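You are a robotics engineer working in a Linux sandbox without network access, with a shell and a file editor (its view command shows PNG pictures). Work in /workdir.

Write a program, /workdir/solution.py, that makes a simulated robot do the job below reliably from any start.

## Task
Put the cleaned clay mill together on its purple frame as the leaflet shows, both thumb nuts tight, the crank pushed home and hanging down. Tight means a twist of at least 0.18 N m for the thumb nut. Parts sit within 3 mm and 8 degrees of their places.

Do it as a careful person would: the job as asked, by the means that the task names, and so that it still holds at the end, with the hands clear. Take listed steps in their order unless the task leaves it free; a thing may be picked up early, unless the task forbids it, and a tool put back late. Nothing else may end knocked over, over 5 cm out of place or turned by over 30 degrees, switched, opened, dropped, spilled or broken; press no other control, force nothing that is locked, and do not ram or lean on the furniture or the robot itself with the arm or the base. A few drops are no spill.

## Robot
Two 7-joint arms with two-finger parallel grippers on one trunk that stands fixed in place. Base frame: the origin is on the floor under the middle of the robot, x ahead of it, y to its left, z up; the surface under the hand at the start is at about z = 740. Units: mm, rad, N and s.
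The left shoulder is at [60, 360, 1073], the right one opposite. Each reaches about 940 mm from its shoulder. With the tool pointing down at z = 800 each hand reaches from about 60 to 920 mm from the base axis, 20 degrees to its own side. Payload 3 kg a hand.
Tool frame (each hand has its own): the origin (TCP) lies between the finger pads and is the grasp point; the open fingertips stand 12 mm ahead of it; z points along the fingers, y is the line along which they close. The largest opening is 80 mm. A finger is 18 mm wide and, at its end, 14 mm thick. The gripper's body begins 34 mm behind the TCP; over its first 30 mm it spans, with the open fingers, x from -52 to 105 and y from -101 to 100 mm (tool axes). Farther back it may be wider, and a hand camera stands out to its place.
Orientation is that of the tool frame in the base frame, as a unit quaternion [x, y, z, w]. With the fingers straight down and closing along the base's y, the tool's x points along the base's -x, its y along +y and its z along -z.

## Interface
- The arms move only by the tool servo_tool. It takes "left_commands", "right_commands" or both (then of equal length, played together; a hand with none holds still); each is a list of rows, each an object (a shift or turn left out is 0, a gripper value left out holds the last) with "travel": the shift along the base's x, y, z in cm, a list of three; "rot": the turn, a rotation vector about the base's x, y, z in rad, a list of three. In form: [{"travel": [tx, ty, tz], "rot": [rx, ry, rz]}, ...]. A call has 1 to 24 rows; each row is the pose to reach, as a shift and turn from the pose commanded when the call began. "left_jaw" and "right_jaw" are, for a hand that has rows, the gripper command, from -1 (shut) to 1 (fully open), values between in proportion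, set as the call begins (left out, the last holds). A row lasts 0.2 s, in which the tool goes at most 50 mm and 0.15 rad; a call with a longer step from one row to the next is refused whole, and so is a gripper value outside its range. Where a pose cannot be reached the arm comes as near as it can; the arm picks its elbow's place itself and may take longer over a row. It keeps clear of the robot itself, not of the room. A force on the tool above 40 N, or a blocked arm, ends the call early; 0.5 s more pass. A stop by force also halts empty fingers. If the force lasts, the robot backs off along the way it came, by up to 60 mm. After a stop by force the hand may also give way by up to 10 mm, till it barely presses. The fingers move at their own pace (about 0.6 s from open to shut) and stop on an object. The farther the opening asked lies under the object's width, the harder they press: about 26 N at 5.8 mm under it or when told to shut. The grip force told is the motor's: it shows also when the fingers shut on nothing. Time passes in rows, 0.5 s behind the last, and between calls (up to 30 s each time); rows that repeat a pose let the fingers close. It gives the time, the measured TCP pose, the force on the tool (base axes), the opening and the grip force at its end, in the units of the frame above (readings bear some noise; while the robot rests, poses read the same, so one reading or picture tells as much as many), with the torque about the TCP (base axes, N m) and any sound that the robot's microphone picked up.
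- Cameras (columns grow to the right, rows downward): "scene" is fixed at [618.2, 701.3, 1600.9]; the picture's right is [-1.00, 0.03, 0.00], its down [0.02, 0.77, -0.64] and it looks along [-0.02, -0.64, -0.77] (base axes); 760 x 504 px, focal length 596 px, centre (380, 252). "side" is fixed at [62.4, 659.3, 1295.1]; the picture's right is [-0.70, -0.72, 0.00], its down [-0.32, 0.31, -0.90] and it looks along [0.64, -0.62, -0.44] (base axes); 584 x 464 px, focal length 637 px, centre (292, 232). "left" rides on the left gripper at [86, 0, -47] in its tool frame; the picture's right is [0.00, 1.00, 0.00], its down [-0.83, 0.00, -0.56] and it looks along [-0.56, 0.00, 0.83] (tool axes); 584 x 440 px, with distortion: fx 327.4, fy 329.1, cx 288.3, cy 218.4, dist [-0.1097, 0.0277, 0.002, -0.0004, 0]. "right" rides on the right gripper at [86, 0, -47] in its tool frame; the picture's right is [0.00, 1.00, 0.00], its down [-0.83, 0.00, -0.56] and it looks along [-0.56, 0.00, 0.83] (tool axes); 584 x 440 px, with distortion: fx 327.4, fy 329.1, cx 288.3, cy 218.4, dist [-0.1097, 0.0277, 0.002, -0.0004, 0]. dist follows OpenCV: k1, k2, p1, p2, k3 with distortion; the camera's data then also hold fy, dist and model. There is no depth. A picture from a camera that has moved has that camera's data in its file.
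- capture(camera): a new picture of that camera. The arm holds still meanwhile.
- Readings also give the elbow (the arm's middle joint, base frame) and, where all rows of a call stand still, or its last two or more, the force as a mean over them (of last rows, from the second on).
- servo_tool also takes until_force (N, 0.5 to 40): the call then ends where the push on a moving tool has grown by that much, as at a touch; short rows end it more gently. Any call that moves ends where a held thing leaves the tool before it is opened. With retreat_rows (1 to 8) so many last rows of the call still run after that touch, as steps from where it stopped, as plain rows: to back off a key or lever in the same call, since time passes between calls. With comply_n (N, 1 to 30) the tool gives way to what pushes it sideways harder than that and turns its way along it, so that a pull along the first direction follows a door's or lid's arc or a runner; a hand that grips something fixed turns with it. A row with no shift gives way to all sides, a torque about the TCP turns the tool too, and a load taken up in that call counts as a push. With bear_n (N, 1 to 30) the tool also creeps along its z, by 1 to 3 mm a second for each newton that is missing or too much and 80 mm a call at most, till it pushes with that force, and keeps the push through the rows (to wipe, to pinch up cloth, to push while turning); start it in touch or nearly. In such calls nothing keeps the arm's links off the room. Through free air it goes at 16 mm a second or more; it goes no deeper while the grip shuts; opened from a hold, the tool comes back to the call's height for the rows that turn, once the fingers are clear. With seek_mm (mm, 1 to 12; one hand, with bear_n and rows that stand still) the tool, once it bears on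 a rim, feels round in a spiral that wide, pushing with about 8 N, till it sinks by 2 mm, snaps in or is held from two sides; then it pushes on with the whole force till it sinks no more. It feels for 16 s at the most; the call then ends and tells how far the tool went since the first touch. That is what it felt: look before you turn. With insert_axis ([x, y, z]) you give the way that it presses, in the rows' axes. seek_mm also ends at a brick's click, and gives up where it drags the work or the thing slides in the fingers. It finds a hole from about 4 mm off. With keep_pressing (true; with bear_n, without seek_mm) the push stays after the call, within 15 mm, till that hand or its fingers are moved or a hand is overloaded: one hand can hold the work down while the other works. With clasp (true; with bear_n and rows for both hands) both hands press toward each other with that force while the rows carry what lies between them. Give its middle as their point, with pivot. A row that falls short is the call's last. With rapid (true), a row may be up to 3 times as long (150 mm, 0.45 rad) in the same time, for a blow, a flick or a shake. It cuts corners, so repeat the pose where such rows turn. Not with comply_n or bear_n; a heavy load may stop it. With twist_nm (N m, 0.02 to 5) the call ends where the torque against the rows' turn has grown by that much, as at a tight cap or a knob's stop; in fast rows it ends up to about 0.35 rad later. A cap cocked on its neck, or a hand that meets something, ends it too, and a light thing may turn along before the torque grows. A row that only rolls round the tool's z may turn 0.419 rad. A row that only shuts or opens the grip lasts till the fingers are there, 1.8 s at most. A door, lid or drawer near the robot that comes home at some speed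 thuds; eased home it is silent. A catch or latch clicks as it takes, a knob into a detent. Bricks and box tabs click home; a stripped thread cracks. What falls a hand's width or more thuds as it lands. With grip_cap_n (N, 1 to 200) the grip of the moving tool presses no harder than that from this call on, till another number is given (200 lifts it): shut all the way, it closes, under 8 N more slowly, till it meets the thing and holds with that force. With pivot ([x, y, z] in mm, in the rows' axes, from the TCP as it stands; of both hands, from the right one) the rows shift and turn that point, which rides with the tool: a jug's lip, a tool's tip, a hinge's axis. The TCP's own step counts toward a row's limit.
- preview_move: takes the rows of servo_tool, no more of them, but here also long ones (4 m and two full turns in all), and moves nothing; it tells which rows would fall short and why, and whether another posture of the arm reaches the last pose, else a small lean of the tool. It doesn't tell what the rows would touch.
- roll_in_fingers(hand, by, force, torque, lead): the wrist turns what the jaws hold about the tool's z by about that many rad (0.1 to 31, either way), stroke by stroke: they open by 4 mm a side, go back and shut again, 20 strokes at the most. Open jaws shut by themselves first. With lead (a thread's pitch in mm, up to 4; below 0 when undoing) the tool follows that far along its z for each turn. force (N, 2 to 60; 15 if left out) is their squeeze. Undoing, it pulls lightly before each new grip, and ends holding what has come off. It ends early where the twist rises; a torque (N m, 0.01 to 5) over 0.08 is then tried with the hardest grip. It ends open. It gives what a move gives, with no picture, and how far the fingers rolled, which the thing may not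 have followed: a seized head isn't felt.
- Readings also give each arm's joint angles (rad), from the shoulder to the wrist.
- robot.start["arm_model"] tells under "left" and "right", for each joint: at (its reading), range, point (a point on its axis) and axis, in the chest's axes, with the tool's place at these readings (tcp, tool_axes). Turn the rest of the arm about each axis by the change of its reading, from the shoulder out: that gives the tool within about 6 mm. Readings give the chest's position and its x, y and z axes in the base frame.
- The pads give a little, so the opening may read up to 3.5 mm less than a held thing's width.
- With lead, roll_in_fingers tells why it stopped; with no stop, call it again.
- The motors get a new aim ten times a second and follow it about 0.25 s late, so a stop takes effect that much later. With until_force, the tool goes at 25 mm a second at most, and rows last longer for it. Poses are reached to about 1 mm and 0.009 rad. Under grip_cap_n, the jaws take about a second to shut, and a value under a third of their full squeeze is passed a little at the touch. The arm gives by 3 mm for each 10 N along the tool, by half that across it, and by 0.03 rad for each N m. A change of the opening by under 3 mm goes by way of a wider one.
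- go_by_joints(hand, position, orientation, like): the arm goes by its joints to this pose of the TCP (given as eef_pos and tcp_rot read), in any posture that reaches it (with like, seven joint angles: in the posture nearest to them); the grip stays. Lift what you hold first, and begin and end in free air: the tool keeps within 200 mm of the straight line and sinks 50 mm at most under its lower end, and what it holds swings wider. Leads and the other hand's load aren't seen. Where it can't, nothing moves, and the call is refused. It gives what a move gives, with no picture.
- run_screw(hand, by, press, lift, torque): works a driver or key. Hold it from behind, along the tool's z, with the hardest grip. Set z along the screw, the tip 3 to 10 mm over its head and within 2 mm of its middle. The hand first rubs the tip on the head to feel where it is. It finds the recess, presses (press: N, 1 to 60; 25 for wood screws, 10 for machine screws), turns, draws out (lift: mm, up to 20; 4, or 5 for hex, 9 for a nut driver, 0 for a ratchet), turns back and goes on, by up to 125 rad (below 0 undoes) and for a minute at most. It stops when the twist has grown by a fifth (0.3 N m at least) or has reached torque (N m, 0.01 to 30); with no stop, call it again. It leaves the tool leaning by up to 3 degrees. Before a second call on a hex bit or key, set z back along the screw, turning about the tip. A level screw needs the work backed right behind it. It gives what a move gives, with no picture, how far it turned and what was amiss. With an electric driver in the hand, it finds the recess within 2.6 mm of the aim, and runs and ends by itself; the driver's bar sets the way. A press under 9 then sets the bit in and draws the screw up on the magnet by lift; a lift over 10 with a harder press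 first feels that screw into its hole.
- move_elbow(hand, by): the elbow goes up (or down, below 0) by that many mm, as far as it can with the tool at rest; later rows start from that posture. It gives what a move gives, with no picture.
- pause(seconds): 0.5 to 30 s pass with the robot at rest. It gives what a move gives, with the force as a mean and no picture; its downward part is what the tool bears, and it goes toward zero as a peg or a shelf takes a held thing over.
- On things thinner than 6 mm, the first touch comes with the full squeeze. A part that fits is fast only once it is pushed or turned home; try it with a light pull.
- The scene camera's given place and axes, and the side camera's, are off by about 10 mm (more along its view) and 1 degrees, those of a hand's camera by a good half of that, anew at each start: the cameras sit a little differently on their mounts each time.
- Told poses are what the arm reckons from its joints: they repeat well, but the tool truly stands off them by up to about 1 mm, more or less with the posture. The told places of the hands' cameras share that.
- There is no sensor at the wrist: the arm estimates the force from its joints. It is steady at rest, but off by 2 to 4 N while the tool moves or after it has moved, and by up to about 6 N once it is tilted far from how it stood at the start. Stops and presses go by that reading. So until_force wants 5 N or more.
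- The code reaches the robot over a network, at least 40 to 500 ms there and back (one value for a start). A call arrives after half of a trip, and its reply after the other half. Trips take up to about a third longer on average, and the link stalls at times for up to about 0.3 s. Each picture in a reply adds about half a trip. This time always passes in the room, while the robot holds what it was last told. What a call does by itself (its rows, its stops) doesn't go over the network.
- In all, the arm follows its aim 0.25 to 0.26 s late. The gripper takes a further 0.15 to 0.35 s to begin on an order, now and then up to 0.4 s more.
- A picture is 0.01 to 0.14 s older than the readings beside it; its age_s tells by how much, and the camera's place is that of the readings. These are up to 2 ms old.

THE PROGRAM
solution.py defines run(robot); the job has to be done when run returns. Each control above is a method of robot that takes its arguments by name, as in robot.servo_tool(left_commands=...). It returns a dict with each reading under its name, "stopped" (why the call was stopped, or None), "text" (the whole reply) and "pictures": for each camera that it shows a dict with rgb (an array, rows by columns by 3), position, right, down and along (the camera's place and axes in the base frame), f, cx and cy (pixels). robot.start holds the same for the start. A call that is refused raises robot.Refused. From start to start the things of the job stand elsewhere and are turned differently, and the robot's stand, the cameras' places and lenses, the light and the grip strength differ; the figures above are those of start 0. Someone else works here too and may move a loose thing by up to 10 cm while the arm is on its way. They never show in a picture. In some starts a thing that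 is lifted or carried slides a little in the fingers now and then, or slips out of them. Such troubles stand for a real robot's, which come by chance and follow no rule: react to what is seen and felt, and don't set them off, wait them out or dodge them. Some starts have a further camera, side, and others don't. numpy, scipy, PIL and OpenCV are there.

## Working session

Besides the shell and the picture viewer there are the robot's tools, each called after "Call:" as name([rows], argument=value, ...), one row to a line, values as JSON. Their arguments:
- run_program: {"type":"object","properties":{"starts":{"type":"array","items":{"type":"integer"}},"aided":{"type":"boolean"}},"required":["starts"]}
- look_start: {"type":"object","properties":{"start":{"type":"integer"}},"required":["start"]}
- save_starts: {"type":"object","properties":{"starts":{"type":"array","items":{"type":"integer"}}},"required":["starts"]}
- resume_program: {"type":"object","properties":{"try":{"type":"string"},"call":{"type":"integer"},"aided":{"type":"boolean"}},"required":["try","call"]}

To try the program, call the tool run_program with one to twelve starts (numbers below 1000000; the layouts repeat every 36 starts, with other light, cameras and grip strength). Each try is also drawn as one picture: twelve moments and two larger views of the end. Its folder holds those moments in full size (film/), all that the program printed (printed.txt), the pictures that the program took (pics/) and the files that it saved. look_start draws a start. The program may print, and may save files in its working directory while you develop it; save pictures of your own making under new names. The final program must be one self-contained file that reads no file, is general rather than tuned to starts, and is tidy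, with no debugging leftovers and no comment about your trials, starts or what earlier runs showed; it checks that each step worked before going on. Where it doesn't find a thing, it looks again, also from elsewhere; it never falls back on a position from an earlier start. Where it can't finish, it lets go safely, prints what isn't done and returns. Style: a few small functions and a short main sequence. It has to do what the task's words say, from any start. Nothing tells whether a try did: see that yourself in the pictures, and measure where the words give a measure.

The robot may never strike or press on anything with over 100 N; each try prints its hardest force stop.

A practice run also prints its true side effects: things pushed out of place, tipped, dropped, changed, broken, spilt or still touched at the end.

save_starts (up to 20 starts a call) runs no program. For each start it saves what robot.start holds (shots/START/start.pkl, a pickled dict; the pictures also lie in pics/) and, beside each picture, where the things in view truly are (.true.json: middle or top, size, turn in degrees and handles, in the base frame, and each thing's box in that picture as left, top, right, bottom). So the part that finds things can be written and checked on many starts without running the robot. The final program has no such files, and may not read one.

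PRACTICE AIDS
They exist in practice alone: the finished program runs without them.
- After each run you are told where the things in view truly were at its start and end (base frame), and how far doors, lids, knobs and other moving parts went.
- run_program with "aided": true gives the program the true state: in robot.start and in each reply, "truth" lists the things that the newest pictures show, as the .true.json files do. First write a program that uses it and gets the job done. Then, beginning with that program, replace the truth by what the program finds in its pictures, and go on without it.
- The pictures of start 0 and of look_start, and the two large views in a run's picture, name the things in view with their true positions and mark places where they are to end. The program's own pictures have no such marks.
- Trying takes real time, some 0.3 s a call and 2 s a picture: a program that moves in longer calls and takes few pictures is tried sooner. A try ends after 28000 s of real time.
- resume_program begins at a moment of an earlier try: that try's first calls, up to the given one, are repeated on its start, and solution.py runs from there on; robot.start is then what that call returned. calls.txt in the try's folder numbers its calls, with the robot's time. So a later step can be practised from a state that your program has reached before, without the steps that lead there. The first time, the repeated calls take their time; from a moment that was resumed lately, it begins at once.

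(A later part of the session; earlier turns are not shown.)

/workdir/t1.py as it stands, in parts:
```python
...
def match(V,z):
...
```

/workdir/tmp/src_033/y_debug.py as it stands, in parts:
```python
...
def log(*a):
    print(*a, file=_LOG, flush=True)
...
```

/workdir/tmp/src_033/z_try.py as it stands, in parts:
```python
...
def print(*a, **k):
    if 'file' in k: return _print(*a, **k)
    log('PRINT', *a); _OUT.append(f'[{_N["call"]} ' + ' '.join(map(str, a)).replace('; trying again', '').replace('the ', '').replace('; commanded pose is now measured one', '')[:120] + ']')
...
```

Call:
run_program(starts=[428,432,433,434,435,436,437,438,440,441,442,443])

```text
start 428: the program ran to its end; ended at 1145 s after 388 calls; force stops 0; side effects: none; picture: runs/034_start428/film.png
truly, at the start (base frame, mm): steel roller middle [643.0, 300.0, 763.0], turned 161.0 degrees; scraper plate middle [545.0, 334.0, 771.0], turned -109.0 degrees; bearing cover middle [629.0, -59.0, 745.0], turned -154.0 degrees; steel roller middle [696.0, 281.0, 763.0], turned -19.0 degrees; scraper plate middle [588.0, 319.0, 771.0], turned -109.0 degrees; bearing cover middle [677.0, -223.0, 745.0], turned -112.0 degrees; catch tray middle [883.0, -215.0, 749.0], turned -54.0 degrees; crank handle middle [497.0, -113.0, 749.0], turned -110.0 degrees; thumb nut middle [476.0, 78.0, 748.0], turned -95.0 degrees; thumb nut middle [641.0, 42.0, 748.0], turned 114.0 degrees; black daisy bead middle [625.0, -367.0, 759.0], turned 127.0 degrees; pink round bead middle [685.0, -344.0, 756.0], turned -159.0 degrees; drying rest middle [621.0, 308.0, 750.0], turned -109.0 degrees; silver end cap middle [625.0, -413.0, 756.0], turned 90.0 degrees; yellow drum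 bead middle [685.0, -390.0, 757.0], turned 164.0 degrees; bead board middle [655.0, -390.0, 748.0], turned -90.0 degrees
truly, at the end (base frame, mm): steel roller middle [691.0, 50.0, 831.0], turned 0.0 degrees; scraper plate middle [663.0, 49.0, 823.0], turned 90.0 degrees; bearing cover middle [705.0, 138.0, 851.0], turned -90.0 degrees; steel roller middle [718.0, 50.0, 831.0], turned 0.0 degrees; scraper plate middle [747.0, 51.0, 823.0], turned -90.0 degrees; bearing cover middle [705.0, -38.0, 851.0], turned -90.0 degrees; catch tray middle [704.0, 50.0, 755.0], turned -89.0 degrees; crank handle middle [690.0, -62.0, 800.0], turned -90.0 degrees; thumb nut middle [705.0, 138.0, 864.0], turned -163.0 degrees; thumb nut middle [705.0, -38.0, 864.0], turned 164.0 degrees; silver end cap middle [625.0, -413.0, 756.0], turned 90.0 degrees; black daisy bead middle [625.0, -367.0, 759.0], turned 127.0 degrees; bead board middle [655.0, -390.0, 748.0], turned -90.0 degrees; drying rest middle [621.0, 308.0, 750.0], turned -109.0 degrees; purple round bead middle [685.0, -436.0, 757.0], turned 90.0 degrees; yellow drum bead middle [685.0, -390.0, 757.0], turned 164.0 degrees
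aside39 aside51 [65 tray slipped out of fingers] [81 tray is no longer where it was] tra rol rol scr scr cov cov nut aside313 nut cra cpu 129 rss 305

start 432: the program ran to its end; ended at 1017 s after 336 calls; force stops 0; side effects: none; picture: runs/034_start432/film.png
truly, at the start (base frame, mm): steel roller middle [652.0, 289.0, 763.0], turned -170.0 degrees; scraper plate middle [551.0, 271.0, 771.0], turned -80.0 degrees; bearing cover middle [930.0, -205.0, 745.0], turned -131.0 degrees; steel roller middle [708.0, 298.0, 763.0], turned 10.0 degrees; scraper plate middle [595.0, 278.0, 771.0], turned -80.0 degrees; bearing cover middle [508.0, 57.0, 745.0], turned 123.0 degrees; catch tray middle [825.0, -174.0, 749.0], turned -88.0 degrees; crank handle middle [583.0, -164.0, 749.0], turned -87.0 degrees; thumb nut middle [698.0, -183.0, 748.0], turned -123.0 degrees; thumb nut middle [667.0, -237.0, 748.0], turned 81.0 degrees; drying rest middle [630.0, 285.0, 750.0], turned -80.0 degrees; pink round bead middle [685.0, -394.0, 756.0], turned -159.0 degrees; black daisy bead middle [625.0, -417.0, 759.0], turned 127.0 degrees; pen blank middle [795.0, -405.0, 822.0], turned -90.0 degrees; yellow drum bead middle [685.0, -440.0, 757.0], turned 164.0 degrees; bead board middle [655.0, -440.0, 748.0], turned -90.0 degrees
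truly, at the end (base frame, mm): steel roller middle [718.0, 0.0, 831.0], turned 0.0 degrees; scraper plate middle [663.0, 0.0, 823.0], turned -90.0 degrees; bearing cover middle [705.0, -88.0, 851.0], turned -90.0 degrees; steel roller middle [691.0, 0.0, 831.0], turned -180.0 degrees; scraper plate middle [747.0, 1.0, 823.0], turned -90.0 degrees; bearing cover middle [705.0, 88.0, 851.0], turned -90.0 degrees; catch tray middle [705.0, 1.0, 755.0], turned -90.0 degrees; crank handle middle [690.0, -112.0, 800.0], turned -90.0 degrees; thumb nut middle [705.0, -88.0, 864.0], turned 55.0 degrees; thumb nut middle [705.0, 88.0, 864.0], turned 72.0 degrees; silver end cap middle [625.0, -463.0, 756.0], turned 90.0 degrees; black daisy bead middle [625.0, -417.0, 759.0], turned 127.0 degrees; bead board middle [655.0, -440.0, 748.0], turned -90.0 degrees; purple round bead middle [685.0, -486.0, 757.0], turned 90.0 degrees; yellow drum bead middle [685.0, -440.0, 757.0], turned 164.0 degrees; pink round bead middle [685.0, -394.0, 756.0], turned -159.0 degrees
aside40 tra rol rol scr scr cov cov [213 nut was not between fingers] nut nut cra cpu 105 rss 322

start 433: the program ran to its end; ended at 964 s after 328 calls; force stops 0; side effects: none; picture: runs/034_start433/film.png
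truly, at the start (base frame, mm): steel roller middle [617.0, 254.0, 763.0], turned 178.0 degrees; scraper plate middle [514.0, 257.0, 771.0], turned -92.0 degrees; bearing cover middle [575.0, 71.0, 745.0], turned -78.0 degrees; steel roller middle [674.0, 252.0, 763.0], turned -2.0 degrees; scraper plate middle [559.0, 256.0, 771.0], turned -92.0 degrees; bearing cover middle [694.0, -231.0, 745.0], turned 38.0 degrees; catch tray middle [866.0, -279.0, 749.0], turned -22.0 degrees; crank handle middle [466.0, -100.0, 749.0], turned -118.0 degrees; thumb nut middle [632.0, -142.0, 748.0], turned 17.0 degrees; thumb nut middle [564.0, -217.0, 748.0], turned 53.0 degrees; drying rest middle [594.0, 255.0, 750.0], turned -92.0 degrees; pink round bead middle [685.0, -394.0, 756.0], turned -159.0 degrees; black daisy bead middle [625.0, -417.0, 759.0], turned 127.0 degrees; pen blank middle [795.0, -405.0, 822.0], turned -90.0 degrees
truly, at the end (base frame, mm): steel roller middle [691.0, 0.0, 831.0], turned 0.0 degrees; scraper plate middle [663.0, 1.0, 823.0], turned -90.0 degrees; bearing cover middle [704.0, 88.0, 851.0], turned 90.0 degrees; steel roller middle [718.0, 0.0, 831.0], turned 0.0 degrees; scraper plate middle [747.0, 0.0, 823.0], turned -90.0 degrees; bearing cover middle [705.0, -88.0, 851.0], turned 90.0 degrees; catch tray middle [705.0, 0.0, 755.0], turned -90.0 degrees; crank handle middle [691.0, -112.0, 800.0], turned -90.0 degrees; thumb nut middle [705.0, -88.0, 864.0], turned -109.0 degrees; thumb nut middle [705.0, 88.0, 864.0], turned -24.0 degrees; silver end cap middle [625.0, -463.0, 756.0], turned 90.0 degrees; black daisy bead middle [625.0, -417.0, 759.0], turned 127.0 degrees; bead board middle [655.0, -440.0, 748.0], turned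 -90.0 degrees; purple round bead middle [685.0, -486.0, 757.0], turned 90.0 degrees; yellow drum bead middle [685.0, -440.0, 757.0], turned 164.0 degrees; pink round bead middle [685.0, -394.0, 756.0], turned -159.0 degrees
aside39 tra rol rol scr scr cov cov nut nut cra cpu 80 rss 282

start 434: the program ran to its end; ended at 1081 s after 348 calls; force stops 0; side effects: none; picture: runs/034_start434/film.png
truly, at the start (base frame, mm): steel roller middle [726.0, 230.0, 763.0], turned 170.0 degrees; scraper plate middle [624.0, 248.0, 771.0], turned -100.0 degrees; bearing cover middle [614.0, -130.0, 745.0], turned 34.0 degrees; steel roller middle [782.0, 220.0, 763.0], turned -10.0 degrees; scraper plate middle [669.0, 240.0, 771.0], turned -100.0 degrees; bearing cover middle [766.0, -346.0, 745.0], turned -104.0 degrees; catch tray middle [935.0, -334.0, 749.0], turned 24.0 degrees; crank handle middle [575.0, -257.0, 749.0], turned -55.0 degrees; thumb nut middle [820.0, -210.0, 748.0], turned 149.0 degrees; thumb nut middle [504.0, 8.0, 748.0], turned -167.0 degrees; drying rest middle [704.0, 234.0, 750.0], turned -100.0 degrees
truly, at the end (base frame, mm): steel roller middle [742.0, -50.0, 831.0], turned 180.0 degrees; scraper plate middle [713.0, -49.0, 823.0], turned -90.0 degrees; bearing cover middle [755.0, -137.0, 851.0], turned -90.0 degrees; steel roller middle [769.0, -50.0, 831.0], turned 0.0 degrees; scraper plate middle [797.0, -50.0, 823.0], turned -90.0 degrees; bearing cover middle [755.0, 38.0, 851.0], turned 90.0 degrees; catch tray middle [755.0, -50.0, 755.0], turned 90.0 degrees; crank handle middle [740.0, -162.0, 800.0], turned -90.0 degrees; thumb nut middle [755.0, -138.0, 864.0], turned -50.0 degrees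; thumb nut middle [755.0, 38.0, 864.0], turned -110.0 degrees; black daisy bead middle [675.0, -467.0, 759.0], turned 127.0 degrees; silver end cap middle [675.0, -513.0, 756.0], turned 90.0 degrees; bead board middle [705.0, -490.0, 748.0], turned -90.0 degrees; yellow drum bead middle [735.0, -490.0, 757.0], turned 164.0 degrees; pink round bead middle [735.0, -444.0, 756.0], turned -159.0 degrees; purple round bead middle [735.0, -536.0, 757.0], turned 90.0 degrees
aside39 tra rol rol scr scr [169 cover is no longer where it was] cov cov nut nut cra cpu 90 rss 311

start 435: the program ran to its end; ended at 1009 s after 345 calls; force stops 0; side effects: none; picture: runs/034_start435/film.png
truly, at the start (base frame, mm): steel roller middle [675.0, 341.0, 763.0], turned -145.0 degrees; scraper plate middle [591.0, 282.0, 771.0], turned -55.0 degrees; bearing cover middle [782.0, -137.0, 745.0], turned 172.0 degrees; steel roller middle [722.0, 374.0, 763.0], turned 35.0 degrees; scraper plate middle [628.0, 308.0, 771.0], turned -55.0 degrees; bearing cover middle [573.0, 9.0, 745.0], turned 22.0 degrees; catch tray middle [914.0, -160.0, 749.0], turned 177.0 degrees; crank handle middle [599.0, -127.0, 749.0], turned -95.0 degrees; thumb nut middle [482.0, 90.0, 748.0], turned 53.0 degrees; thumb nut middle [449.0, -53.0, 748.0], turned -66.0 degrees; black daisy bead middle [625.0, -317.0, 759.0], turned 127.0 degrees; pink round bead middle [685.0, -294.0, 756.0], turned -159.0 degrees; pen blank middle [795.0, -305.0, 822.0], turned -90.0 degrees; yellow drum bead middle [685.0, -340.0, 757.0], turned 164.0 degrees; silver end cap middle [625.0, -363.0, 756.0], turned 90.0 degrees; bead board middle [655.0, -340.0, 748.0], turned -90.0 degrees
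truly, at the end (base frame, mm): steel roller middle [718.0, 100.0, 831.0], turned 0.0 degrees; scraper plate middle [663.0, 99.0, 823.0], turned -90.0 degrees; bearing cover middle [705.0, 12.0, 851.0], turned -90.0 degrees; steel roller middle [692.0, 100.0, 831.0], turned 180.0 degrees; scraper plate middle [747.0, 99.0, 823.0], turned -90.0 degrees; bearing cover middle [705.0, 188.0, 851.0], turned 90.0 degrees; catch tray middle [705.0, 99.0, 755.0], turned 90.0 degrees; crank handle middle [690.0, -12.0, 800.0], turned -90.0 degrees; thumb nut middle [705.0, 188.0, 864.0], turned -21.0 degrees; thumb nut middle [705.0, 12.0, 864.0], turned -67.0 degrees; silver end cap middle [625.0, -363.0, 756.0], turned 90.0 degrees; black daisy bead middle [625.0, -317.0, 759.0], turned 127.0 degrees; purple round bead middle [685.0, -386.0, 757.0], turned 90.0 degrees; bead board middle [655.0, -340.0, 748.0], turned -90.0 degrees; drying rest middle [657.0, 328.0, 750.0], turned -55.0 degrees; yellow drum bead middle [685.0, -340.0, 757.0], turned 164.0 degrees
aside39 tra rol rol scr scr cov cov nut nut cra cpu 86 rss 282

start 436: the program ran to its end; ended at 950 s after 326 calls; force stops 0; side effects: none; picture: runs/034_start436/film.png
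truly, at the start (base frame, mm): steel roller middle [661.0, 178.0, 763.0], turned -152.0 degrees; scraper plate middle [569.0, 130.0, 771.0], turned -62.0 degrees; bearing cover middle [524.0, -127.0, 745.0], turned -60.0 degrees; steel roller middle [711.0, 204.0, 763.0], turned 28.0 degrees; scraper plate middle [609.0, 151.0, 771.0], turned -62.0 degrees; bearing cover middle [665.0, -271.0, 745.0], turned -106.0 degrees; catch tray middle [856.0, -236.0, 749.0], turned -10.0 degrees; crank handle middle [502.0, -235.0, 749.0], turned -73.0 degrees; thumb nut middle [614.0, -186.0, 748.0], turned 69.0 degrees; thumb nut middle [612.0, -385.0, 748.0], turned 126.0 degrees; drying rest middle [641.0, 167.0, 750.0], turned -62.0 degrees; leaflet middle [923.0, 101.0, 873.0], turned -86.0 degrees
truly, at the end (base frame, mm): steel roller middle [718.0, -50.0, 831.0], turned 0.0 degrees; scraper plate middle [747.0, -50.0, 823.0], turned -90.0 degrees; bearing cover middle [704.0, 39.0, 851.0], turned -90.0 degrees; steel roller middle [691.0, -50.0, 831.0], turned -180.0 degrees; scraper plate middle [663.0, -49.0, 823.0], turned -90.0 degrees; bearing cover middle [705.0, -138.0, 851.0], turned 90.0 degrees; catch tray middle [705.0, -50.0, 755.0], turned -90.0 degrees; crank handle middle [690.0, -162.0, 800.0], turned -91.0 degrees; thumb nut middle [705.0, 38.0, 864.0], turned -63.0 degrees; thumb nut middle [705.0, -138.0, 864.0], turned -6.0 degrees; black daisy bead middle [625.0, -467.0, 759.0], turned 127.0 degrees; silver end cap middle [625.0, -513.0, 756.0], turned 90.0 degrees; bead board middle [655.0, -490.0, 748.0], turned -90.0 degrees; yellow drum bead middle [685.0, -490.0, 757.0], turned 164.0 degrees; pink round bead middle [685.0, -444.0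, 756.0], turned -159.0 degrees; purple round bead middle [685.0, -536.0, 757.0], turned 90.0 degrees
aside39 tra rol rol scr scr cov cov nut nut cra cpu 88 rss 284

start 437: the program ran to its end; ended at 1081 s after 380 calls; force stops 0; side effects: none; picture: runs/034_start437/film.png
truly, at the start (base frame, mm): steel roller middle [681.0, 288.0, 763.0], turned -162.0 degrees; scraper plate middle [584.0, 256.0, 771.0], turned -72.0 degrees; bearing cover middle [874.0, -195.0, 745.0], turned -91.0 degrees; steel roller middle [736.0, 306.0, 763.0], turned 18.0 degrees; scraper plate middle [626.0, 270.0, 771.0], turned -72.0 degrees; bearing cover middle [572.0, -67.0, 745.0], turned -75.0 degrees; catch tray middle [807.0, -300.0, 749.0], turned 156.0 degrees; crank handle middle [531.0, -231.0, 749.0], turned -90.0 degrees; thumb nut middle [771.0, -143.0, 748.0], turned 62.0 degrees; thumb nut middle [558.0, 130.0, 748.0], turned -178.0 degrees; drying rest middle [660.0, 281.0, 750.0], turned -72.0 degrees; black daisy bead middle [625.0, -417.0, 759.0], turned 127.0 degrees; pink round bead middle [685.0, -394.0, 756.0], turned -159.0 degrees; silver end cap middle [625.0, -463.0, 756.0], turned 90.0 degrees; bead board middle [655.0, -440.0, 748.0], turned -90.0 degrees; yellow drum bead middle [685.0, -440.0, 757.0], turned 164.0 degrees
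truly, at the end (base frame, mm): steel roller middle [718.0, 0.0, 831.0], turned 0.0 degrees; scraper plate middle [663.0, 0.0, 823.0], turned -90.0 degrees; bearing cover middle [705.0, -88.0, 851.0], turned -89.0 degrees; steel roller middle [691.0, 0.0, 831.0], turned 0.0 degrees; scraper plate middle [747.0, 0.0, 823.0], turned -90.0 degrees; bearing cover middle [705.0, 88.0, 851.0], turned 90.0 degrees; catch tray middle [704.0, 0.0, 755.0], turned 90.0 degrees; crank handle middle [691.0, -112.0, 800.0], turned -90.0 degrees; thumb nut middle [705.0, -88.0, 864.0], turned -134.0 degrees; thumb nut middle [705.0, 88.0, 864.0], turned -69.0 degrees; silver end cap middle [625.0, -463.0, 756.0], turned 90.0 degrees; black daisy bead middle [625.0, -417.0, 759.0], turned 127.0 degrees; bead board middle [655.0, -440.0, 748.0], turned -90.0 degrees; purple round bead middle [685.0, -486.0, 757.0], turned 90.0 degrees; yellow drum bead middle [685.0, -440.0, 757.0], turned 164.0 degrees; pink round bead middle [685.0, -394.0, 756.0], turned -159.0 degrees
aside39 tra rol rol scr scr cov aside196 cov [231 nut was not between fingers] nut aside296 nut cra cpu 109 rss 307

start 438: the program ran to its end; ended at 1089 s after 360 calls; force stops 0; side effects: none; picture: runs/034_start438/film.png
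truly, at the start (base frame, mm): steel roller middle [611.0, 258.0, 763.0], turned -158.0 degrees; scraper plate middle [515.0, 220.0, 771.0], turned -68.0 degrees; bearing cover middle [805.0, -85.0, 745.0], turned -177.0 degrees; steel roller middle [664.0, 279.0, 763.0], turned 22.0 degrees; scraper plate middle [557.0, 237.0, 771.0], turned -68.0 degrees; bearing cover middle [718.0, -209.0, 745.0], turned 58.0 degrees; catch tray middle [832.0, -301.0, 749.0], turned 0.0 degrees; crank handle middle [532.0, -242.0, 749.0], turned -111.0 degrees; thumb nut middle [617.0, -166.0, 748.0], turned -130.0 degrees; thumb nut middle [478.0, -28.0, 748.0], turned 140.0 degrees; black daisy bead middle [625.0, -417.0, 759.0], turned 127.0 degrees; pink round bead middle [685.0, -394.0, 756.0], turned -159.0 degrees; pen blank middle [795.0, -405.0, 822.0], turned -90.0 degrees; yellow drum bead middle [685.0, -440.0, 757.0], turned 164.0 degrees; bead board middle [655.0, -440.0, 748.0], turned -90.0 degrees; silver end cap middle [625.0, -463.0, 756.0], turned 90.0 degrees
truly, at the end (base frame, mm): steel roller middle [691.0, 0.0, 831.0], turned 0.0 degrees; scraper plate middle [747.0, 1.0, 823.0], turned -90.0 degrees; bearing cover middle [705.0, -87.0, 851.0], turned -90.0 degrees; steel roller middle [718.0, 0.0, 831.0], turned 0.0 degrees; scraper plate middle [663.0, 1.0, 823.0], turned -90.0 degrees; bearing cover middle [705.0, 89.0, 851.0], turned 90.0 degrees; catch tray middle [705.0, 0.0, 755.0], turned -90.0 degrees; crank handle middle [692.0, -112.0, 800.0], turned -90.0 degrees; thumb nut middle [705.0, -88.0, 864.0], turned 104.0 degrees; thumb nut middle [705.0, 88.0, 864.0], turned -50.0 degrees; silver end cap middle [625.0, -463.0, 756.0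], turned 90.0 degrees; black daisy bead middle [625.0, -417.0, 759.0], turned 127.0 degrees; bead board middle [655.0, -440.0, 748.0], turned -90.0 degrees; purple round bead middle [685.0, -486.0, 757.0], turned 90.0 degrees; yellow drum bead middle [685.0, -440.0, 757.0], turned 164.0 degrees; pink round bead middle [685.0, -394.0, 756.0], turned -159.0 degrees
aside40 aside53 tra rol rol scr scr cov cov nut nut cra cpu 99 rss 286

start 440: the program ran to its end; ended at 1052 s after 351 calls; force stops 0; side effects: none; picture: runs/034_start440/film.png
truly, at the start (base frame, mm): steel roller middle [579.0, 210.0, 763.0], turned -159.0 degrees; scraper plate middle [482.0, 173.0, 771.0], turned -69.0 degrees; bearing cover middle [485.0, -272.0, 745.0], turned 68.0 degrees; steel roller middle [632.0, 230.0, 763.0], turned 21.0 degrees; scraper plate middle [524.0, 189.0, 771.0], turned -69.0 degrees; bearing cover middle [472.0, -169.0, 745.0], turned -45.0 degrees; catch tray middle [895.0, -268.0, 749.0], turned 5.0 degrees; crank handle middle [630.0, -220.0, 749.0], turned -86.0 degrees; thumb nut middle [870.0, -177.0, 748.0], turned -174.0 degrees; thumb nut middle [632.0, -371.0, 748.0], turned -88.0 degrees; drying rest middle [557.0, 202.0, 750.0], turned -69.0 degrees; pink round bead middle [685.0, -444.0, 756.0], turned -159.0 degrees; pen blank middle [795.0, -455.0, 822.0], turned -90.0 degrees; black daisy bead middle [625.0, -467.0, 759.0], turned 127.0 degrees; yellow drum bead middle [685.0, -490.0, 757.0], turned 164.0 degrees; bead board middle [655.0, -490.0, 748.0], turned -90.0 degrees
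truly, at the end (base frame, mm): steel roller middle [692.0, -51.0, 831.0], turned 180.0 degrees; scraper plate middle [663.0, -50.0, 823.0], turned -90.0 degrees; bearing cover middle [705.0, -139.0, 851.0], turned -90.0 degrees; steel roller middle [718.0, -51.0, 831.0], turned 0.0 degrees; scraper plate middle [747.0, -51.0, 823.0], turned -90.0 degrees; bearing cover middle [704.0, 37.0, 851.0], turned 90.0 degrees; catch tray middle [705.0, -50.0, 755.0], turned -90.0 degrees; crank handle middle [691.0, -162.0, 800.0], turned -90.0 degrees; thumb nut middle [705.0, 38.0, 864.0], turned 119.0 degrees; thumb nut middle [705.0, -138.0, 864.0], turned 175.0 degrees; black daisy bead middle [625.0, -467.0, 759.0], turned 127.0 degrees; silver end cap middle [625.0, -513.0, 756.0], turned 90.0 degrees; bead board middle [655.0, -490.0, 748.0], turned -90.0 degrees; yellow drum bead middle [685.0, -490.0, 757.0], turned 164.0 degrees; pink round bead middle [685.0, -444.0, 756.0], turned -159.0 degrees; purple round bead middle [685.0, -536.0, 757.0], turned 90.0 degrees
aside39 tra rol rol scr scr cov cov nut nut cra cpu 98 rss 277

start 441: the program ran to its end; ended at 1057 s after 326 calls; force stops 0; side effects: none; picture: runs/034_start441/film.png
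truly, at the start (base frame, mm): steel roller middle [649.0, 352.0, 763.0], turned 172.0 degrees; scraper plate middle [547.0, 365.0, 771.0], turned -98.0 degrees; bearing cover middle [557.0, 29.0, 745.0], turned 21.0 degrees; steel roller middle [705.0, 344.0, 763.0], turned -8.0 degrees; scraper plate middle [591.0, 359.0, 771.0], turned -98.0 degrees; bearing cover middle [797.0, -93.0, 745.0], turned 6.0 degrees; catch tray middle [915.0, -187.0, 749.0], turned -178.0 degrees; crank handle middle [604.0, -139.0, 749.0], turned -116.0 degrees; thumb nut middle [611.0, 158.0, 748.0], turned 167.0 degrees; thumb nut middle [803.0, -210.0, 748.0], turned -8.0 degrees; drying rest middle [626.0, 355.0, 750.0], turned -98.0 degrees; black daisy bead middle [675.0, -317.0, 759.0], turned 127.0 degrees; pink round bead middle [735.0, -294.0, 756.0], turned -159.0 degrees; silver end cap middle [675.0, -363.0, 756.0], turned 90.0 degrees; yellow drum bead middle [735.0, -340.0, 757.0], turned 164.0 degrees; bead board middle [705.0, -340.0, 748.0], turned -90.0 degrees
truly, at the end (base frame, mm): steel roller middle [742.0, 100.0, 831.0], turned 180.0 degrees; scraper plate middle [713.0, 101.0, 823.0], turned -90.0 degrees; bearing cover middle [755.0, 188.0, 851.0], turned -90.0 degrees; steel roller middle [768.0, 100.0, 831.0], turned 0.0 degrees; scraper plate middle [797.0, 101.0, 823.0], turned -90.0 degrees; bearing cover middle [755.0, 12.0, 851.0], turned -90.0 degrees; catch tray middle [755.0, 100.0, 755.0], turned -90.0 degrees; crank handle middle [740.0, -12.0, 800.0], turned -90.0 degrees; thumb nut middle [755.0, 188.0, 864.0], turned 166.0 degrees; thumb nut middle [755.0, 12.0, 864.0], turned -23.0 degrees; drying rest middle [626.0, 355.0, 750.0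], turned -98.0 degrees; silver end cap middle [675.0, -363.0, 756.0], turned 90.0 degrees; black daisy bead middle [675.0, -317.0, 759.0], turned 127.0 degrees
aside40 tra rol rol scr scr cov cov nut nut cra cpu 77 rss 285

start 442: the program ran to its end; ended at 1115 s after 365 calls; force stops 0; side effects: none; picture: runs/034_start442/film.png
truly, at the start (base frame, mm): steel roller middle [640.0, 182.0, 763.0], turned -154.0 degrees; scraper plate middle [548.0, 137.0, 771.0], turned -64.0 degrees; bearing cover middle [609.0, -61.0, 745.0], turned -161.0 degrees; steel roller middle [691.0, 208.0, 763.0], turned 26.0 degrees; scraper plate middle [588.0, 157.0, 771.0], turned -64.0 degrees; bearing cover middle [661.0, -327.0, 745.0], turned 168.0 degrees; catch tray middle [808.0, -270.0, 749.0], turned 3.0 degrees; crank handle middle [572.0, -342.0, 749.0], turned -72.0 degrees; thumb nut middle [506.0, -128.0, 748.0], turned -86.0 degrees; thumb nut middle [769.0, -389.0, 748.0], turned 10.0 degrees; drying rest middle [620.0, 172.0, 750.0], turned -64.0 degrees; leaflet middle [943.0, 76.0, 873.0], turned -90.0 degrees; pink round bead middle [685.0, -494.0, 756.0], turned -159.0 degrees; black daisy bead middle [625.0, -517.0, 759.0], turned 127.0 degrees; pen blank middle [795.0, -505.0, 822.0], turned -90.0 degrees; yellow drum bead middle [685.0, -540.0, 757.0], turned 164.0 degrees
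truly, at the end (base frame, mm): steel roller middle [691.0, -99.0, 831.0], turned -180.0 degrees; scraper plate middle [747.0, -101.0, 823.0], turned -90.0 degrees; bearing cover middle [705.0, -187.0, 851.0], turned 90.0 degrees; steel roller middle [719.0, -100.0, 831.0], turned 0.0 degrees; scraper plate middle [663.0, -100.0, 823.0], turned -90.0 degrees; bearing cover middle [705.0, -12.0, 851.0], turned -90.0 degrees; catch tray middle [704.0, -100.0, 755.0], turned 90.0 degrees; crank handle middle [690.0, -212.0, 800.0], turned -90.0 degrees; thumb nut middle [705.0, -12.0, 864.0], turned 87.0 degrees; thumb nut middle [705.0, -188.0, 864.0], turned 172.0 degrees; black daisy bead middle [625.0, -517.0, 759.0], turned 127.0 degrees; silver end cap middle [625.0, -563.0, 756.0], turned 90.0 degrees; bead board middle [655.0, -540.0, 748.0], turned -90.0 degrees; pink round bead middle [685.0, -494.0, 756.0], turned -159.0 degrees; yellow drum bead middle [685.0, -540.0, 757.0], turned 164.0 degrees; purple round bead middle [685.0, -586.0, 757.0], turned 90.0 degrees
aside39 tra rol rol scr scr cov aside191 cov nut nut cra cpu 108 rss 284

start 443: the program ran to its end; ended at 997 s after 319 calls; force stops 0; side effects: none; picture: runs/034_start443/film.png
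truly, at the start (base frame, mm): steel roller middle [719.0, 200.0, 763.0], turned 169.0 degrees; scraper plate middle [618.0, 220.0, 771.0], turned -101.0 degrees; bearing cover middle [453.0, -180.0, 745.0], turned 94.0 degrees; steel roller middle [775.0, 189.0, 763.0], turned -11.0 degrees; scraper plate middle [663.0, 212.0, 771.0], turned -101.0 degrees; bearing cover middle [505.0, -4.0, 745.0], turned 6.0 degrees; catch tray middle [760.0, -304.0, 749.0], turned -28.0 degrees; crank handle middle [597.0, -315.0, 749.0], turned -110.0 degrees; thumb nut middle [513.0, 194.0, 748.0], turned 161.0 degrees; thumb nut middle [607.0, -32.0, 748.0], turned 92.0 degrees; pink round bead middle [685.0, -444.0, 756.0], turned -159.0 degrees; black daisy bead middle [625.0, -467.0, 759.0], turned 127.0 degrees; pen blank middle [795.0, -455.0, 822.0], turned -90.0 degrees; drying rest middle [697.0, 205.0, 750.0], turned -101.0 degrees; yellow drum bead middle [685.0, -490.0, 757.0], turned 164.0 degrees; bead board middle [655.0, -490.0, 748.0], turned -90.0 degrees
truly, at the end (base frame, mm): steel roller middle [718.0, -51.0, 831.0], turned 0.0 degrees; scraper plate middle [747.0, -50.0, 823.0], turned -90.0 degrees; bearing cover middle [705.0, -137.0, 851.0], turned 90.0 degrees; steel roller middle [692.0, -49.0, 831.0], turned 180.0 degrees; scraper plate middle [663.0, -50.0, 823.0], turned -90.0 degrees; bearing cover middle [705.0, 38.0, 851.0], turned 90.0 degrees; catch tray middle [705.0, -50.0, 755.0], turned -90.0 degrees; crank handle middle [691.0, -162.0, 800.0], turned -90.0 degrees; thumb nut middle [705.0, 38.0, 864.0], turned 33.0 degrees; thumb nut middle [705.0, -138.0, 864.0], turned 60.0 degrees; black daisy bead middle [625.0, -467.0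, 759.0], turned 127.0 degrees; silver end cap middle [625.0, -513.0, 756.0], turned 90.0 degrees; bead board middle [655.0, -490.0, 748.0], turned -90.0 degrees; yellow drum bead middle [685.0, -490.0, 757.0], turned 164.0 degrees; pink round bead middle [685.0, -444.0, 756.0], turned -159.0 degrees; purple round bead middle [685.0, -536.0, 757.0], turned 90.0 degrees
tra rol rol scr scr cov cov nut nut cra cpu 81 rss 284
```

```bash
cd /workdir; python mz.py '034*' | cut -c1-150 | head -70; cat mz.py
```

```text
034_start428
  #281 r3.0 r19.7 r15.5! [31N 26.1 n11 67:39] [31N 25.4 n5 54:6] [31N 25.4
  #334 r3.0 n8 54:2] r17.3 r17.3 r0.2! [31N 26.4 n15 71:35] [30N 16.8 n7 68:-8] [24N 0.0 n4 0:-3]
034_start432
  #240 r3.0 r16.9 r16.9 r1.1! [31N 25.5 n10 55:59] [31N 27.2
  #278 r3.0 n8 69:7] r17.5 r17.5 r0.4! [31N 25.8 n21 58:50] [31N 16.7 n7 67:7] [22N 0.0 n4 0:16]
034_start433
  #227 r3.0 r16.6 r16.8 r2.2! [34N 25.5 n16 61:54] [33N 26.1
  #275 r3.0 n7 55:19] r17.5 r17.5 r0.2! [34N 26.1 n16 67:37] [34N 16.8 n7 68:4] [26N 0.0 n4 0:4]
034_start434
  #241 r3.0 r19.7 r15.5! [28N 26.8 n8 72:46] [42N 27.2
  #279 r3.0 n8 72:-5] r17.5 r17.5 r1.0! [28N 27.2 n32 61:36] [42N 16.6 n7 66:0] [27N 0.0 n4 0:-3]
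034_start435
  #228 r3.0 r19.7 r15.5! [24N 27.4 n27 60:21] r4.0! [25N 26.9 n13 60:34] [25N 26.9
  #299 r3.0 n7 69:-5] r19.9 r15.7! [24N 26.5 n7 69:25] [25N 16.8 n7 68:9] [20N 0.0 n3 0:23]
034_start436
  #219 r3.0 r17.1 r17.1 r1.1! [27N 25.7 n12 62:43] [26N 27.1
  #258 r3.0 n7 68:1] r17.5 r17.5 r0.0! [27N 27.3 n32 60:36] [27N 16.7 n7 67:-12] [20N 0.0 n3 0:-4]
034_start437
  #258 r3.0 r16.6 r16.8 r2.2! [34N 25.5 n15 60:64] [34N 26.5 n5 65:1] [34N 27.3
  #316 r3.0 n7 73:13] r17.5 r17.5 r0.9! [34N 26.8 n28 60:52] [34N 16.6 n7 66:-8] [26N 0.0 n3 0:2]
034_start438
  #241 r3.0 r16.8 r16.8 r1.6! [25N 27.3 n31 60:36] [43N 27.0
  #302 r3.0 n7 70:11] r17.5 r17.5 r0.4! [26N 26.7 n20 64:31] [43N 16.7 n8 67:5] [28N 0.0 n3 0:5]
034_start440
  #224 r3.0 r16.6 r16.8 r1.8! [22N 26.2 n9 66:21] r1.4! [22N 27.4 n20 60:18]
  #267 r1.2! [22N 25.7 n4 62:27] [22N 26.6
  #295 r3.0 n7 65:15] r17.5 r16.9! [22N 27.1 n21 62:44] [22N 17.2 n7 70:7] [17N 0.0 n4 0:9]
034_start441
  #219 r3.0 r19.5 r15.5! [31N 27.4 n26 60:32] [36N 25.5
  #274 r3.0 n7 55:-5] r17.1 r17.1 r1.1! [31N 25.5 n15 60:58] [36N 16.7 n7 67:0] [28N 0.0 n4 0:-3]
034_start442
  #232 r3.0 r16.8 r16.8 r1.1! [32N 27.3 n28 55:47] [32N 27.1
  #293 r3.0 n8 71:5] r17.6 r15.4 r2.2! [32N 27.1 n33 60:54] [32N 16.7 n7 67:2] [25N 0.0 n3 0:3]
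034_start443
  #203 r3.0 r16.6 r16.8 r1.8! [20N 26.4 n7 70:17] r2.4! [20N 27.3 n18 61:26] [20N 27.5
  #264 r3.0 n8 75:-4] r17.5 r17.5 r0.9! [21N 27.3 n18 61:24] [20N 17.1 n7 68:-1] [16N 0.0 n4 0:20]
import re,sys,glob
for f in sorted(glob.glob(f'/workdir/runs/{sys.argv[1]}/log.txt')):
    print(f.split('/')[-2],end=''); on=False; shut=False; full=len(sys.argv)>2
    for l in open(f):
        if not l.startswith('#'): continue
        m=re.search(r"-> \[(.*?)\] F \[(.*?)\] M \[(.*?)\] o (\S+) (\S+)",l); z=float(m[1].split(',')[2]); mz=float(m[3].split(',')[2]); o=float(m[4]); g=float(m[5])
        if 'roll_in' in l:
            on=True; r=re.search(r"rolled': ([-\d.]+), 'strokes': (\d+)",l); st=re.search(r"'stopped': '([^']*)",l)
            if "'by': 3," in l: print('\n ',l.split()[0],end='')
            print(f' r{float(r[1]):.1f}{"!" if st else ""}',end='')
        elif on and g>10:
            if not shut: seq=[]; print(f' [{g:.0f}N {o}',end='')
            shut=True; seq.append((o,mz))
        elif on and shut:
            shut=False; print(f' n{len(seq)}',*(f'{int(round(a*10))%100}:{int(round((b-mz)*100))}' for a,b in seq[(-9 if full else -1):]),end=']')
        elif on and '53.]' in l: on=False
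    print()
```

View /workdir/runs/034_start441/film.png

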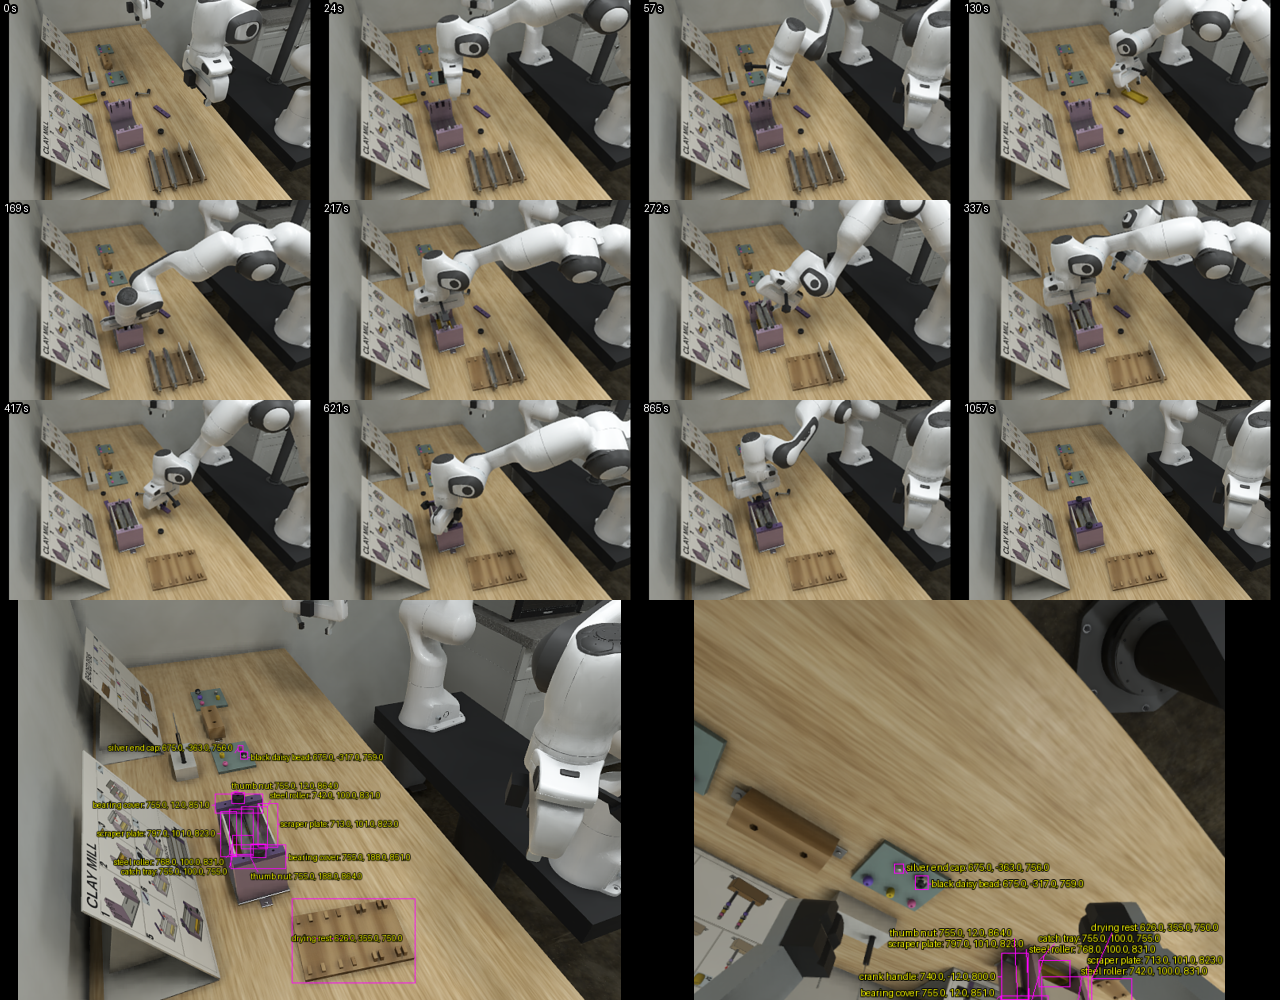

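```bash
cd /workdir && for s in 435 440 443; do python mz.py "034_start$s" full | cut -c1-330; done; grep "roll_in" runs/034_start443/log.txt | cut -c1-420 | tail -4
```

```text
034_start435
  #228 r3.0 r19.7 r15.5! [24N 27.4 n27 55:32 55:34 55:28 55:9 55:18 55:15 55:20 58:26 60:21] r4.0! [25N 26.9 n13 62:-22 60:-19 58:-21 55:-8 55:4 55:24 55:35 58:50 60:34] [25N 26.9
  #299 r3.0 n7 69:6 69:-6 69:6 69:5 69:15 69:-5 69:-5] r19.9 r15.7! [24N 26.5 n7 65:24 65:27 67:39 67:32 67:55 67:52 69:25] [25N 16.8 n7 68:10 68:-4 68:-8 68:13 68:15 68:9 68:9] [20N 0.0 n3 0:19 0:4 0:23]
034_start440
  #224 r3.0 r16.6 r16.8 r1.8! [22N 26.2 n9 62:2 62:37 62:26 62:26 62:39 62:40 64:20 65:39 66:21] r1.4! [22N 27.4 n20 56:-7 56:8 56:27 56:17 56:17 56:31 56:21 58:27 60:18]
  #267 r1.2! [22N 25.7 n4 57:33 58:39 60:48 62:27] [22N 26.6
  #295 r3.0 n7 66:-7 66:-22 66:-18 66:-19 66:-18 65:15 65:15] r17.5 r16.9! [22N 27.1 n21 56:35 56:40 56:46 56:29 56:33 56:21 57:51 59:53 62:44] [22N 17.2 n7 72:-2 70:-23 70:-3 70:-20 70:-19 70:-20 70:7] [17N 0.0 n4 0:28 0:38 0:8 0:9]
034_start443
  #203 r3.0 r16.6 r16.8 r1.8! [20N 26.4 n7 64:-3 64:8 64:14 64:23 67:12 67:18 70:17] r2.4! [20N 27.3 n18 61:-2 58:3 55:13 55:27 55:26 55:25 58:37 58:29 61:26] [20N 27.5
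  #264 r3.0 n8 75:2 75:14 75:0 75:-1 75:1 75:1 75:-4 75:-4] r17.5 r17.5 r0.9! [21N 27.3 n18 55:47 55:52 55:44 55:39 55:26 55:36 55:36 58:38 61:24] [20N 17.1 n7 71:5 71:-10 71:-10 71:-1 71:3 68:-7 68:-1] [16N 0.0 n4 0:24 0:14 0:23 0:20]
#264 t765 r roll_in_fingers {'hand': 'right', 'by': 3, 'force': 15, 'torque': 0.23, 'lead': 1.0} -> [705.3, -138.1, 876.5] F [-1.6, 1.2, -0.3] M [-0.26, -0.23, 0.01] o 42.6 0.1 {'fingers rolled': 3.002, 'strokes': 3}
#266 t831 r roll_in_fingers {'hand': 'right', 'by': 31, 'force': 15, 'torque': 0.23, 'lead': 1.0} -> [705.0, -138.4, 873.2] F [-0.8, 1.3, 0.4] M [-0.17, -0.13, -0.16] o 41.8 0.0 {'fingers rolled': 17.453, 'strokes': 7}
#268 t898 r roll_in_fingers {'hand': 'right', 'by': 31, 'force': 15, 'torque': 0.23, 'lead': 1.0} -> [705.0, -138.3, 869.5] F [0.0, 1.5, 0.4] M [-0.24, -0.07, -0.01] o 41.8 0.2 {'fingers rolled': 17.453, 'strokes': 7}
#270 t916 r roll_in_fingers {'hand': 'right', 'by': 31, 'force': 15, 'torque': 0.23, 'lead': 1.0} -> [705.4, -137.7, 870.8] F [-0.5, 0.9, 0.2] M [-0.14, -0.29, -0.19] o 42.6 0.2 {'stopped': 'the twist at the wrist rose to the torque asked for', 'fingers rolled': 0.89, 'strokes': 2}
```

```bash
cd /workdir && cat > tmp/x.py <<'E'
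import re,glob,numpy as np
D={}
for f in glob.glob('runs/03*/log.txt'):
    last={}
    for l in open(f):
        m=re.match(r"#\d+ t\d+ (\w) (\S+) (\[.*?\])?.*-> \[(.*?)\] F \[(.*?)\] M \[(.*?)\] o (\S+) (\S+)",l)
        if not m: continue
        p,F,M=(np.array(m[i].split(','),float) for i in (4,5,6))
        if m[1] in last and m[2][-1]=='r' and np.abs(p-last[m[1]][0]).max()<0.15 and p[2]>950: D.setdefault(m[2],[]).append(M-last[m[1]][1])
        last[m[1]]=p,M
for k,v in D.items(): print(k,len(v),(np.std(v,0)/2**.5).round(3))
E
python - < tmp/x.py; grep -n "^#2[7-9][0-9] " runs/034_start443/log.txt | sed 's/.*->//' | sed -n 2,24p | cut -c1-110; grep -l "pause" runs/*/log.txt | head -3
```

```text
2r 51 [0.087 0.088 0.073]
16r 1 [0. 0. 0.]
 [704.8, -137.7, 870.8] F [-0.4, 1.3, 0.5] M [-0.19, -0.18, -0.11] o 42.6 0.1 
 [704.8, -137.9, 870.8] F [-0.4, 2.0, 1.1] M [-0.29, 0.0, -0.18] o 42.6 0.0 
 [704.8, -137.9, 870.8] F [-0.9, 2.0, 1.0] M [-0.42, -0.13, -0.27] o 27.3 20.6 
 [704.8, -137.8, 870.8] F [-0.3, 0.9, 0.1] M [-0.24, -0.15, -0.27] o 27.0 20.1 
 [704.9, -137.8, 870.8] F [-0.7, 1.0, -0.1] M [-0.21, -0.1, -0.19] o 27.0 20.0 
 [704.8, -137.8, 870.7] F [-1.4, 0.9, 0.9] M [-0.19, 0.01, -0.19] o 26.7 19.8 
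 [704.8, -137.8, 870.7] F [-0.6, 1.5, 1.3] M [-0.24, -0.06, -0.11] o 26.7 20.4 
 [704.9, -137.8, 870.7] F [-1.2, 2.3, 1.0] M [-0.31, -0.26, -0.04] o 26.4 19.7 
 [704.9, -137.8, 870.7] F [-0.9, 1.0, -0.3] M [-0.1, -0.09, -0.12] o 26.1 20.1 
 [704.8, -137.8, 870.7] F [-1.0, 1.5, -0.3] M [-0.21, -0.27, -0.02] o 25.8 19.8 
 [704.9, -137.8, 870.7] F [-0.7, 1.0, -0.4] M [-0.18, -0.19, 0.02] o 25.5 20.0 
 [704.9, -137.8, 870.7] F [-1.5, 0.9, 0.3] M [-0.12, -0.28, 0.21] o 25.5 19.9 
 [704.9, -137.7, 870.7] F [-1.1, 0.8, -0.2] M [-0.15, -0.06, 0.26] o 25.5 19.2 
 [704.9, -137.7, 870.7] F [-3.1, -0.7, 1.2] M [-0.09, -0.31, 0.18] o 25.5 19.6 
 [704.9, -137.7, 870.7] F [0.2, 1.1, -0.4] M [-0.37, -0.13, 0.13] o 25.5 19.7 
 [704.9, -137.7, 870.7] F [-2.0, 0.4, 1.6] M [-0.35, -0.12, 0.0] o 25.5 19.8 
 [704.9, -137.7, 870.7] F [1.4, 2.2, -0.2] M [-0.33, -0.13, 0.1] o 25.5 20.5 
 [704.9, -137.7, 870.7] F [0.6, 1.3, 0.4] M [-0.35, -0.14, 0.1] o 25.5 20.4 
 [704.9, -137.7, 870.7] F [0.8, 1.8, 0.7] M [-0.33, -0.25, 0.12] o 25.8 19.7 
 [704.9, -137.7, 870.7] F [-2.8, 0.3, 0.8] M [-0.16, -0.39, -0.02] o 26.1 20.1 
 [704.9, -137.7, 870.6] F [-1.3, 0.5, 0.6] M [-0.23, -0.3, -0.26] o 38.0 0.0 
 [704.5, -137.8, 919.9] F [-1.4, 1.3, -0.3] M [-0.16, -0.26, 0.0] o 38.0 0.0 
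 [659.5, -146.0, 1006.1] F [0.0, 0.9, 0.1] M [-0.15, -0.14, 0.1] o 80.0 0.1 
runs/014_start0/log.txt
```

```bash
cd /workdir && sed -n 268,273p runs/034_start443/calls.txt | cut -c1-150; cat > solution.py <<'E'
import numpy as np
def run(robot):
    def s(deg=0,n=2,**k):
        r=robot.servo_tool(right_commands=[{"rot":[0,0,-np.radians(deg)*min(1,(i+1)/max(1,n-1))]} for i in range(n)],**k); return r['right_wrist_torque'][2],r['right_opening']
    f=lambda v:' '.join('%d'%round(100*x) for x in v)
    for back in (-10,-27,-14,-31,-18,-25):
        s(back,6)
        pre=[s(0,1)[0] for _ in range(6)]
        t,o=s(0,5,right_jaw=-1,grip_cap_n=32); tw=[t]; nar=o; o0=o
        while len(tw)<36 and o<nar+.35:
            t,o=s(1.6); tw.append(t); nar=min(nar,o)
        held=[s(0,1) for _ in range(12)]
        s(0,5,right_jaw=-.05,grip_cap_n=200)
        free=[s(0,1)[0] for _ in range(12)]; b=np.mean(free)
        print(o0,nar,o,held[-1][1],'pre %.2f'%(np.mean(pre)-b),'tw',f(np.array(tw[-7:])-b),'| held',f(np.array(held)[:,0]-b),'| free %.2f'%b,f(free-b))
    print('pause',f(robot.pause(seconds=3)['right_wrist_torque'][2] for _ in range(10)))
    print('rows',f(s(0,15)[0] for _ in range(10)))
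E
```

```text
268 897.6 s roll_in_fingers
269 901.3 s servo_tool
270 916.5 s roll_in_fingers
271 917.6 s servo_tool
272 919.1 s servo_tool
273 921.2 s servo_tool
```

Call:
resume_program(try="034_start443", call=270)

```text
start 443: the program ran to its end; ended at 1287 s after 310 calls; force stops 0; side effects: none; picture: runs/035_start443/film.png
truly, at the start (base frame, mm): steel roller middle [719.0, 200.0, 763.0], turned 169.0 degrees; scraper plate middle [618.0, 220.0, 771.0], turned -101.0 degrees; bearing cover middle [453.0, -180.0, 745.0], turned 94.0 degrees; steel roller middle [775.0, 189.0, 763.0], turned -11.0 degrees; scraper plate middle [663.0, 212.0, 771.0], turned -101.0 degrees; bearing cover middle [505.0, -4.0, 745.0], turned 6.0 degrees; catch tray middle [760.0, -304.0, 749.0], turned -28.0 degrees; crank handle middle [597.0, -315.0, 749.0], turned -110.0 degrees; thumb nut middle [513.0, 194.0, 748.0], turned 161.0 degrees; thumb nut middle [607.0, -32.0, 748.0], turned 92.0 degrees; pink round bead middle [685.0, -444.0, 756.0], turned -159.0 degrees; black daisy bead middle [625.0, -467.0, 759.0], turned 127.0 degrees; pen blank middle [795.0, -455.0, 822.0], turned -90.0 degrees; drying rest middle [697.0, 205.0, 750.0], turned -101.0 degrees; yellow drum bead middle [685.0, -490.0, 757.0], turned 164.0 degrees; bead board middle [655.0, -490.0, 748.0], turned -90.0 degrees
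truly, at the end (base frame, mm): steel roller middle [718.0, -51.0, 831.0], turned 0.0 degrees; scraper plate middle [747.0, -50.0, 823.0], turned -90.0 degrees; bearing cover middle [705.0, -137.0, 851.0], turned 90.0 degrees; steel roller middle [692.0, -50.0, 831.0], turned -180.0 degrees; scraper plate middle [663.0, -50.0, 823.0], turned -90.0 degrees; bearing cover middle [705.0, 38.0, 851.0], turned 90.0 degrees; catch tray middle [705.0, -50.0, 755.0], turned -90.0 degrees; crank handle middle [597.0, -315.0, 749.0], turned -110.0 degrees; thumb nut middle [705.0, 38.0, 864.0], turned 33.0 degrees; thumb nut middle [705.0, -138.0, 864.0], turned 50.0 degrees; leaflet middle [933.0, 52.0, 873.0], turned -92.0 degrees; pen blank middle [795.0, -455.0, 822.0], turned -90.0 degrees; black daisy bead middle [625.0, -467.0, 759.0], turned 127.0 degrees; drying rest middle [697.0, 205.0, 750.0], turned -101.0 degrees; bead board middle [655.0, -490.0, 748.0], turned -90.0 degrees; pen blank rack middle [795.0, -490.0, 760.0], turned -90.0 degrees
26.7 25.5 26.1 25.8 pre -0.20 tw -4 -11 -10 -4 4 5 -3 | held -8 -23 -6 1 3 11 13 15 21 23 18 15 | free 0.04 1 0 1 0 0 -1 -1 -1 0 0 0 0
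27.5 25.5 26.1 26.1 pre 0.03 tw 12 2 42 44 43 22 19 | held 4 8 9 12 -1 4 3 16 8 12 6 12 | free -0.18 -2 -1 -1 2 2 2 2 1 2 1 -1 -1
26.7 25.5 26.1 26.1 pre 0.20 tw 11 9 21 23 33 23 28 | held 8 7 5 6 5 16 21 13 17 20 0 14 | free -0.19 1 2 2 1 0 -2 -2 -3 0 0 1 0
27.3 25.5 26.1 25.8 pre -0.22 tw -14 -21 -28 -12 18 19 8 | held -9 4 -8 -3 7 -1 6 1 13 16 13 16 | free 0.13 3 3 2 4 2 1 -1 0 -1 -1 -3 -4
27.3 25.5 26.1 25.8 pre 0.07 tw -3 -6 -12 -11 16 33 25 | held 21 5 4 6 6 0 17 4 3 7 16 6 | free -0.10 -2 -1 -1 0 1 2 1 2 1 0 0 0
27.5 25.5 26.1 26.1 pre -0.06 tw -10 -1 -17 25 38 20 38 | held 22 22 23 25 26 23 30 25 12 22 22 30 | free -0.12 1 0 0 0 -1 0 0 -1 1 0 1 1
pause -11 -12 -10 -10 -9 -9 -8 -11 -9 -7
rows -7 -9 -11 -15 -15 -16 -14 -10 -11 -10
```

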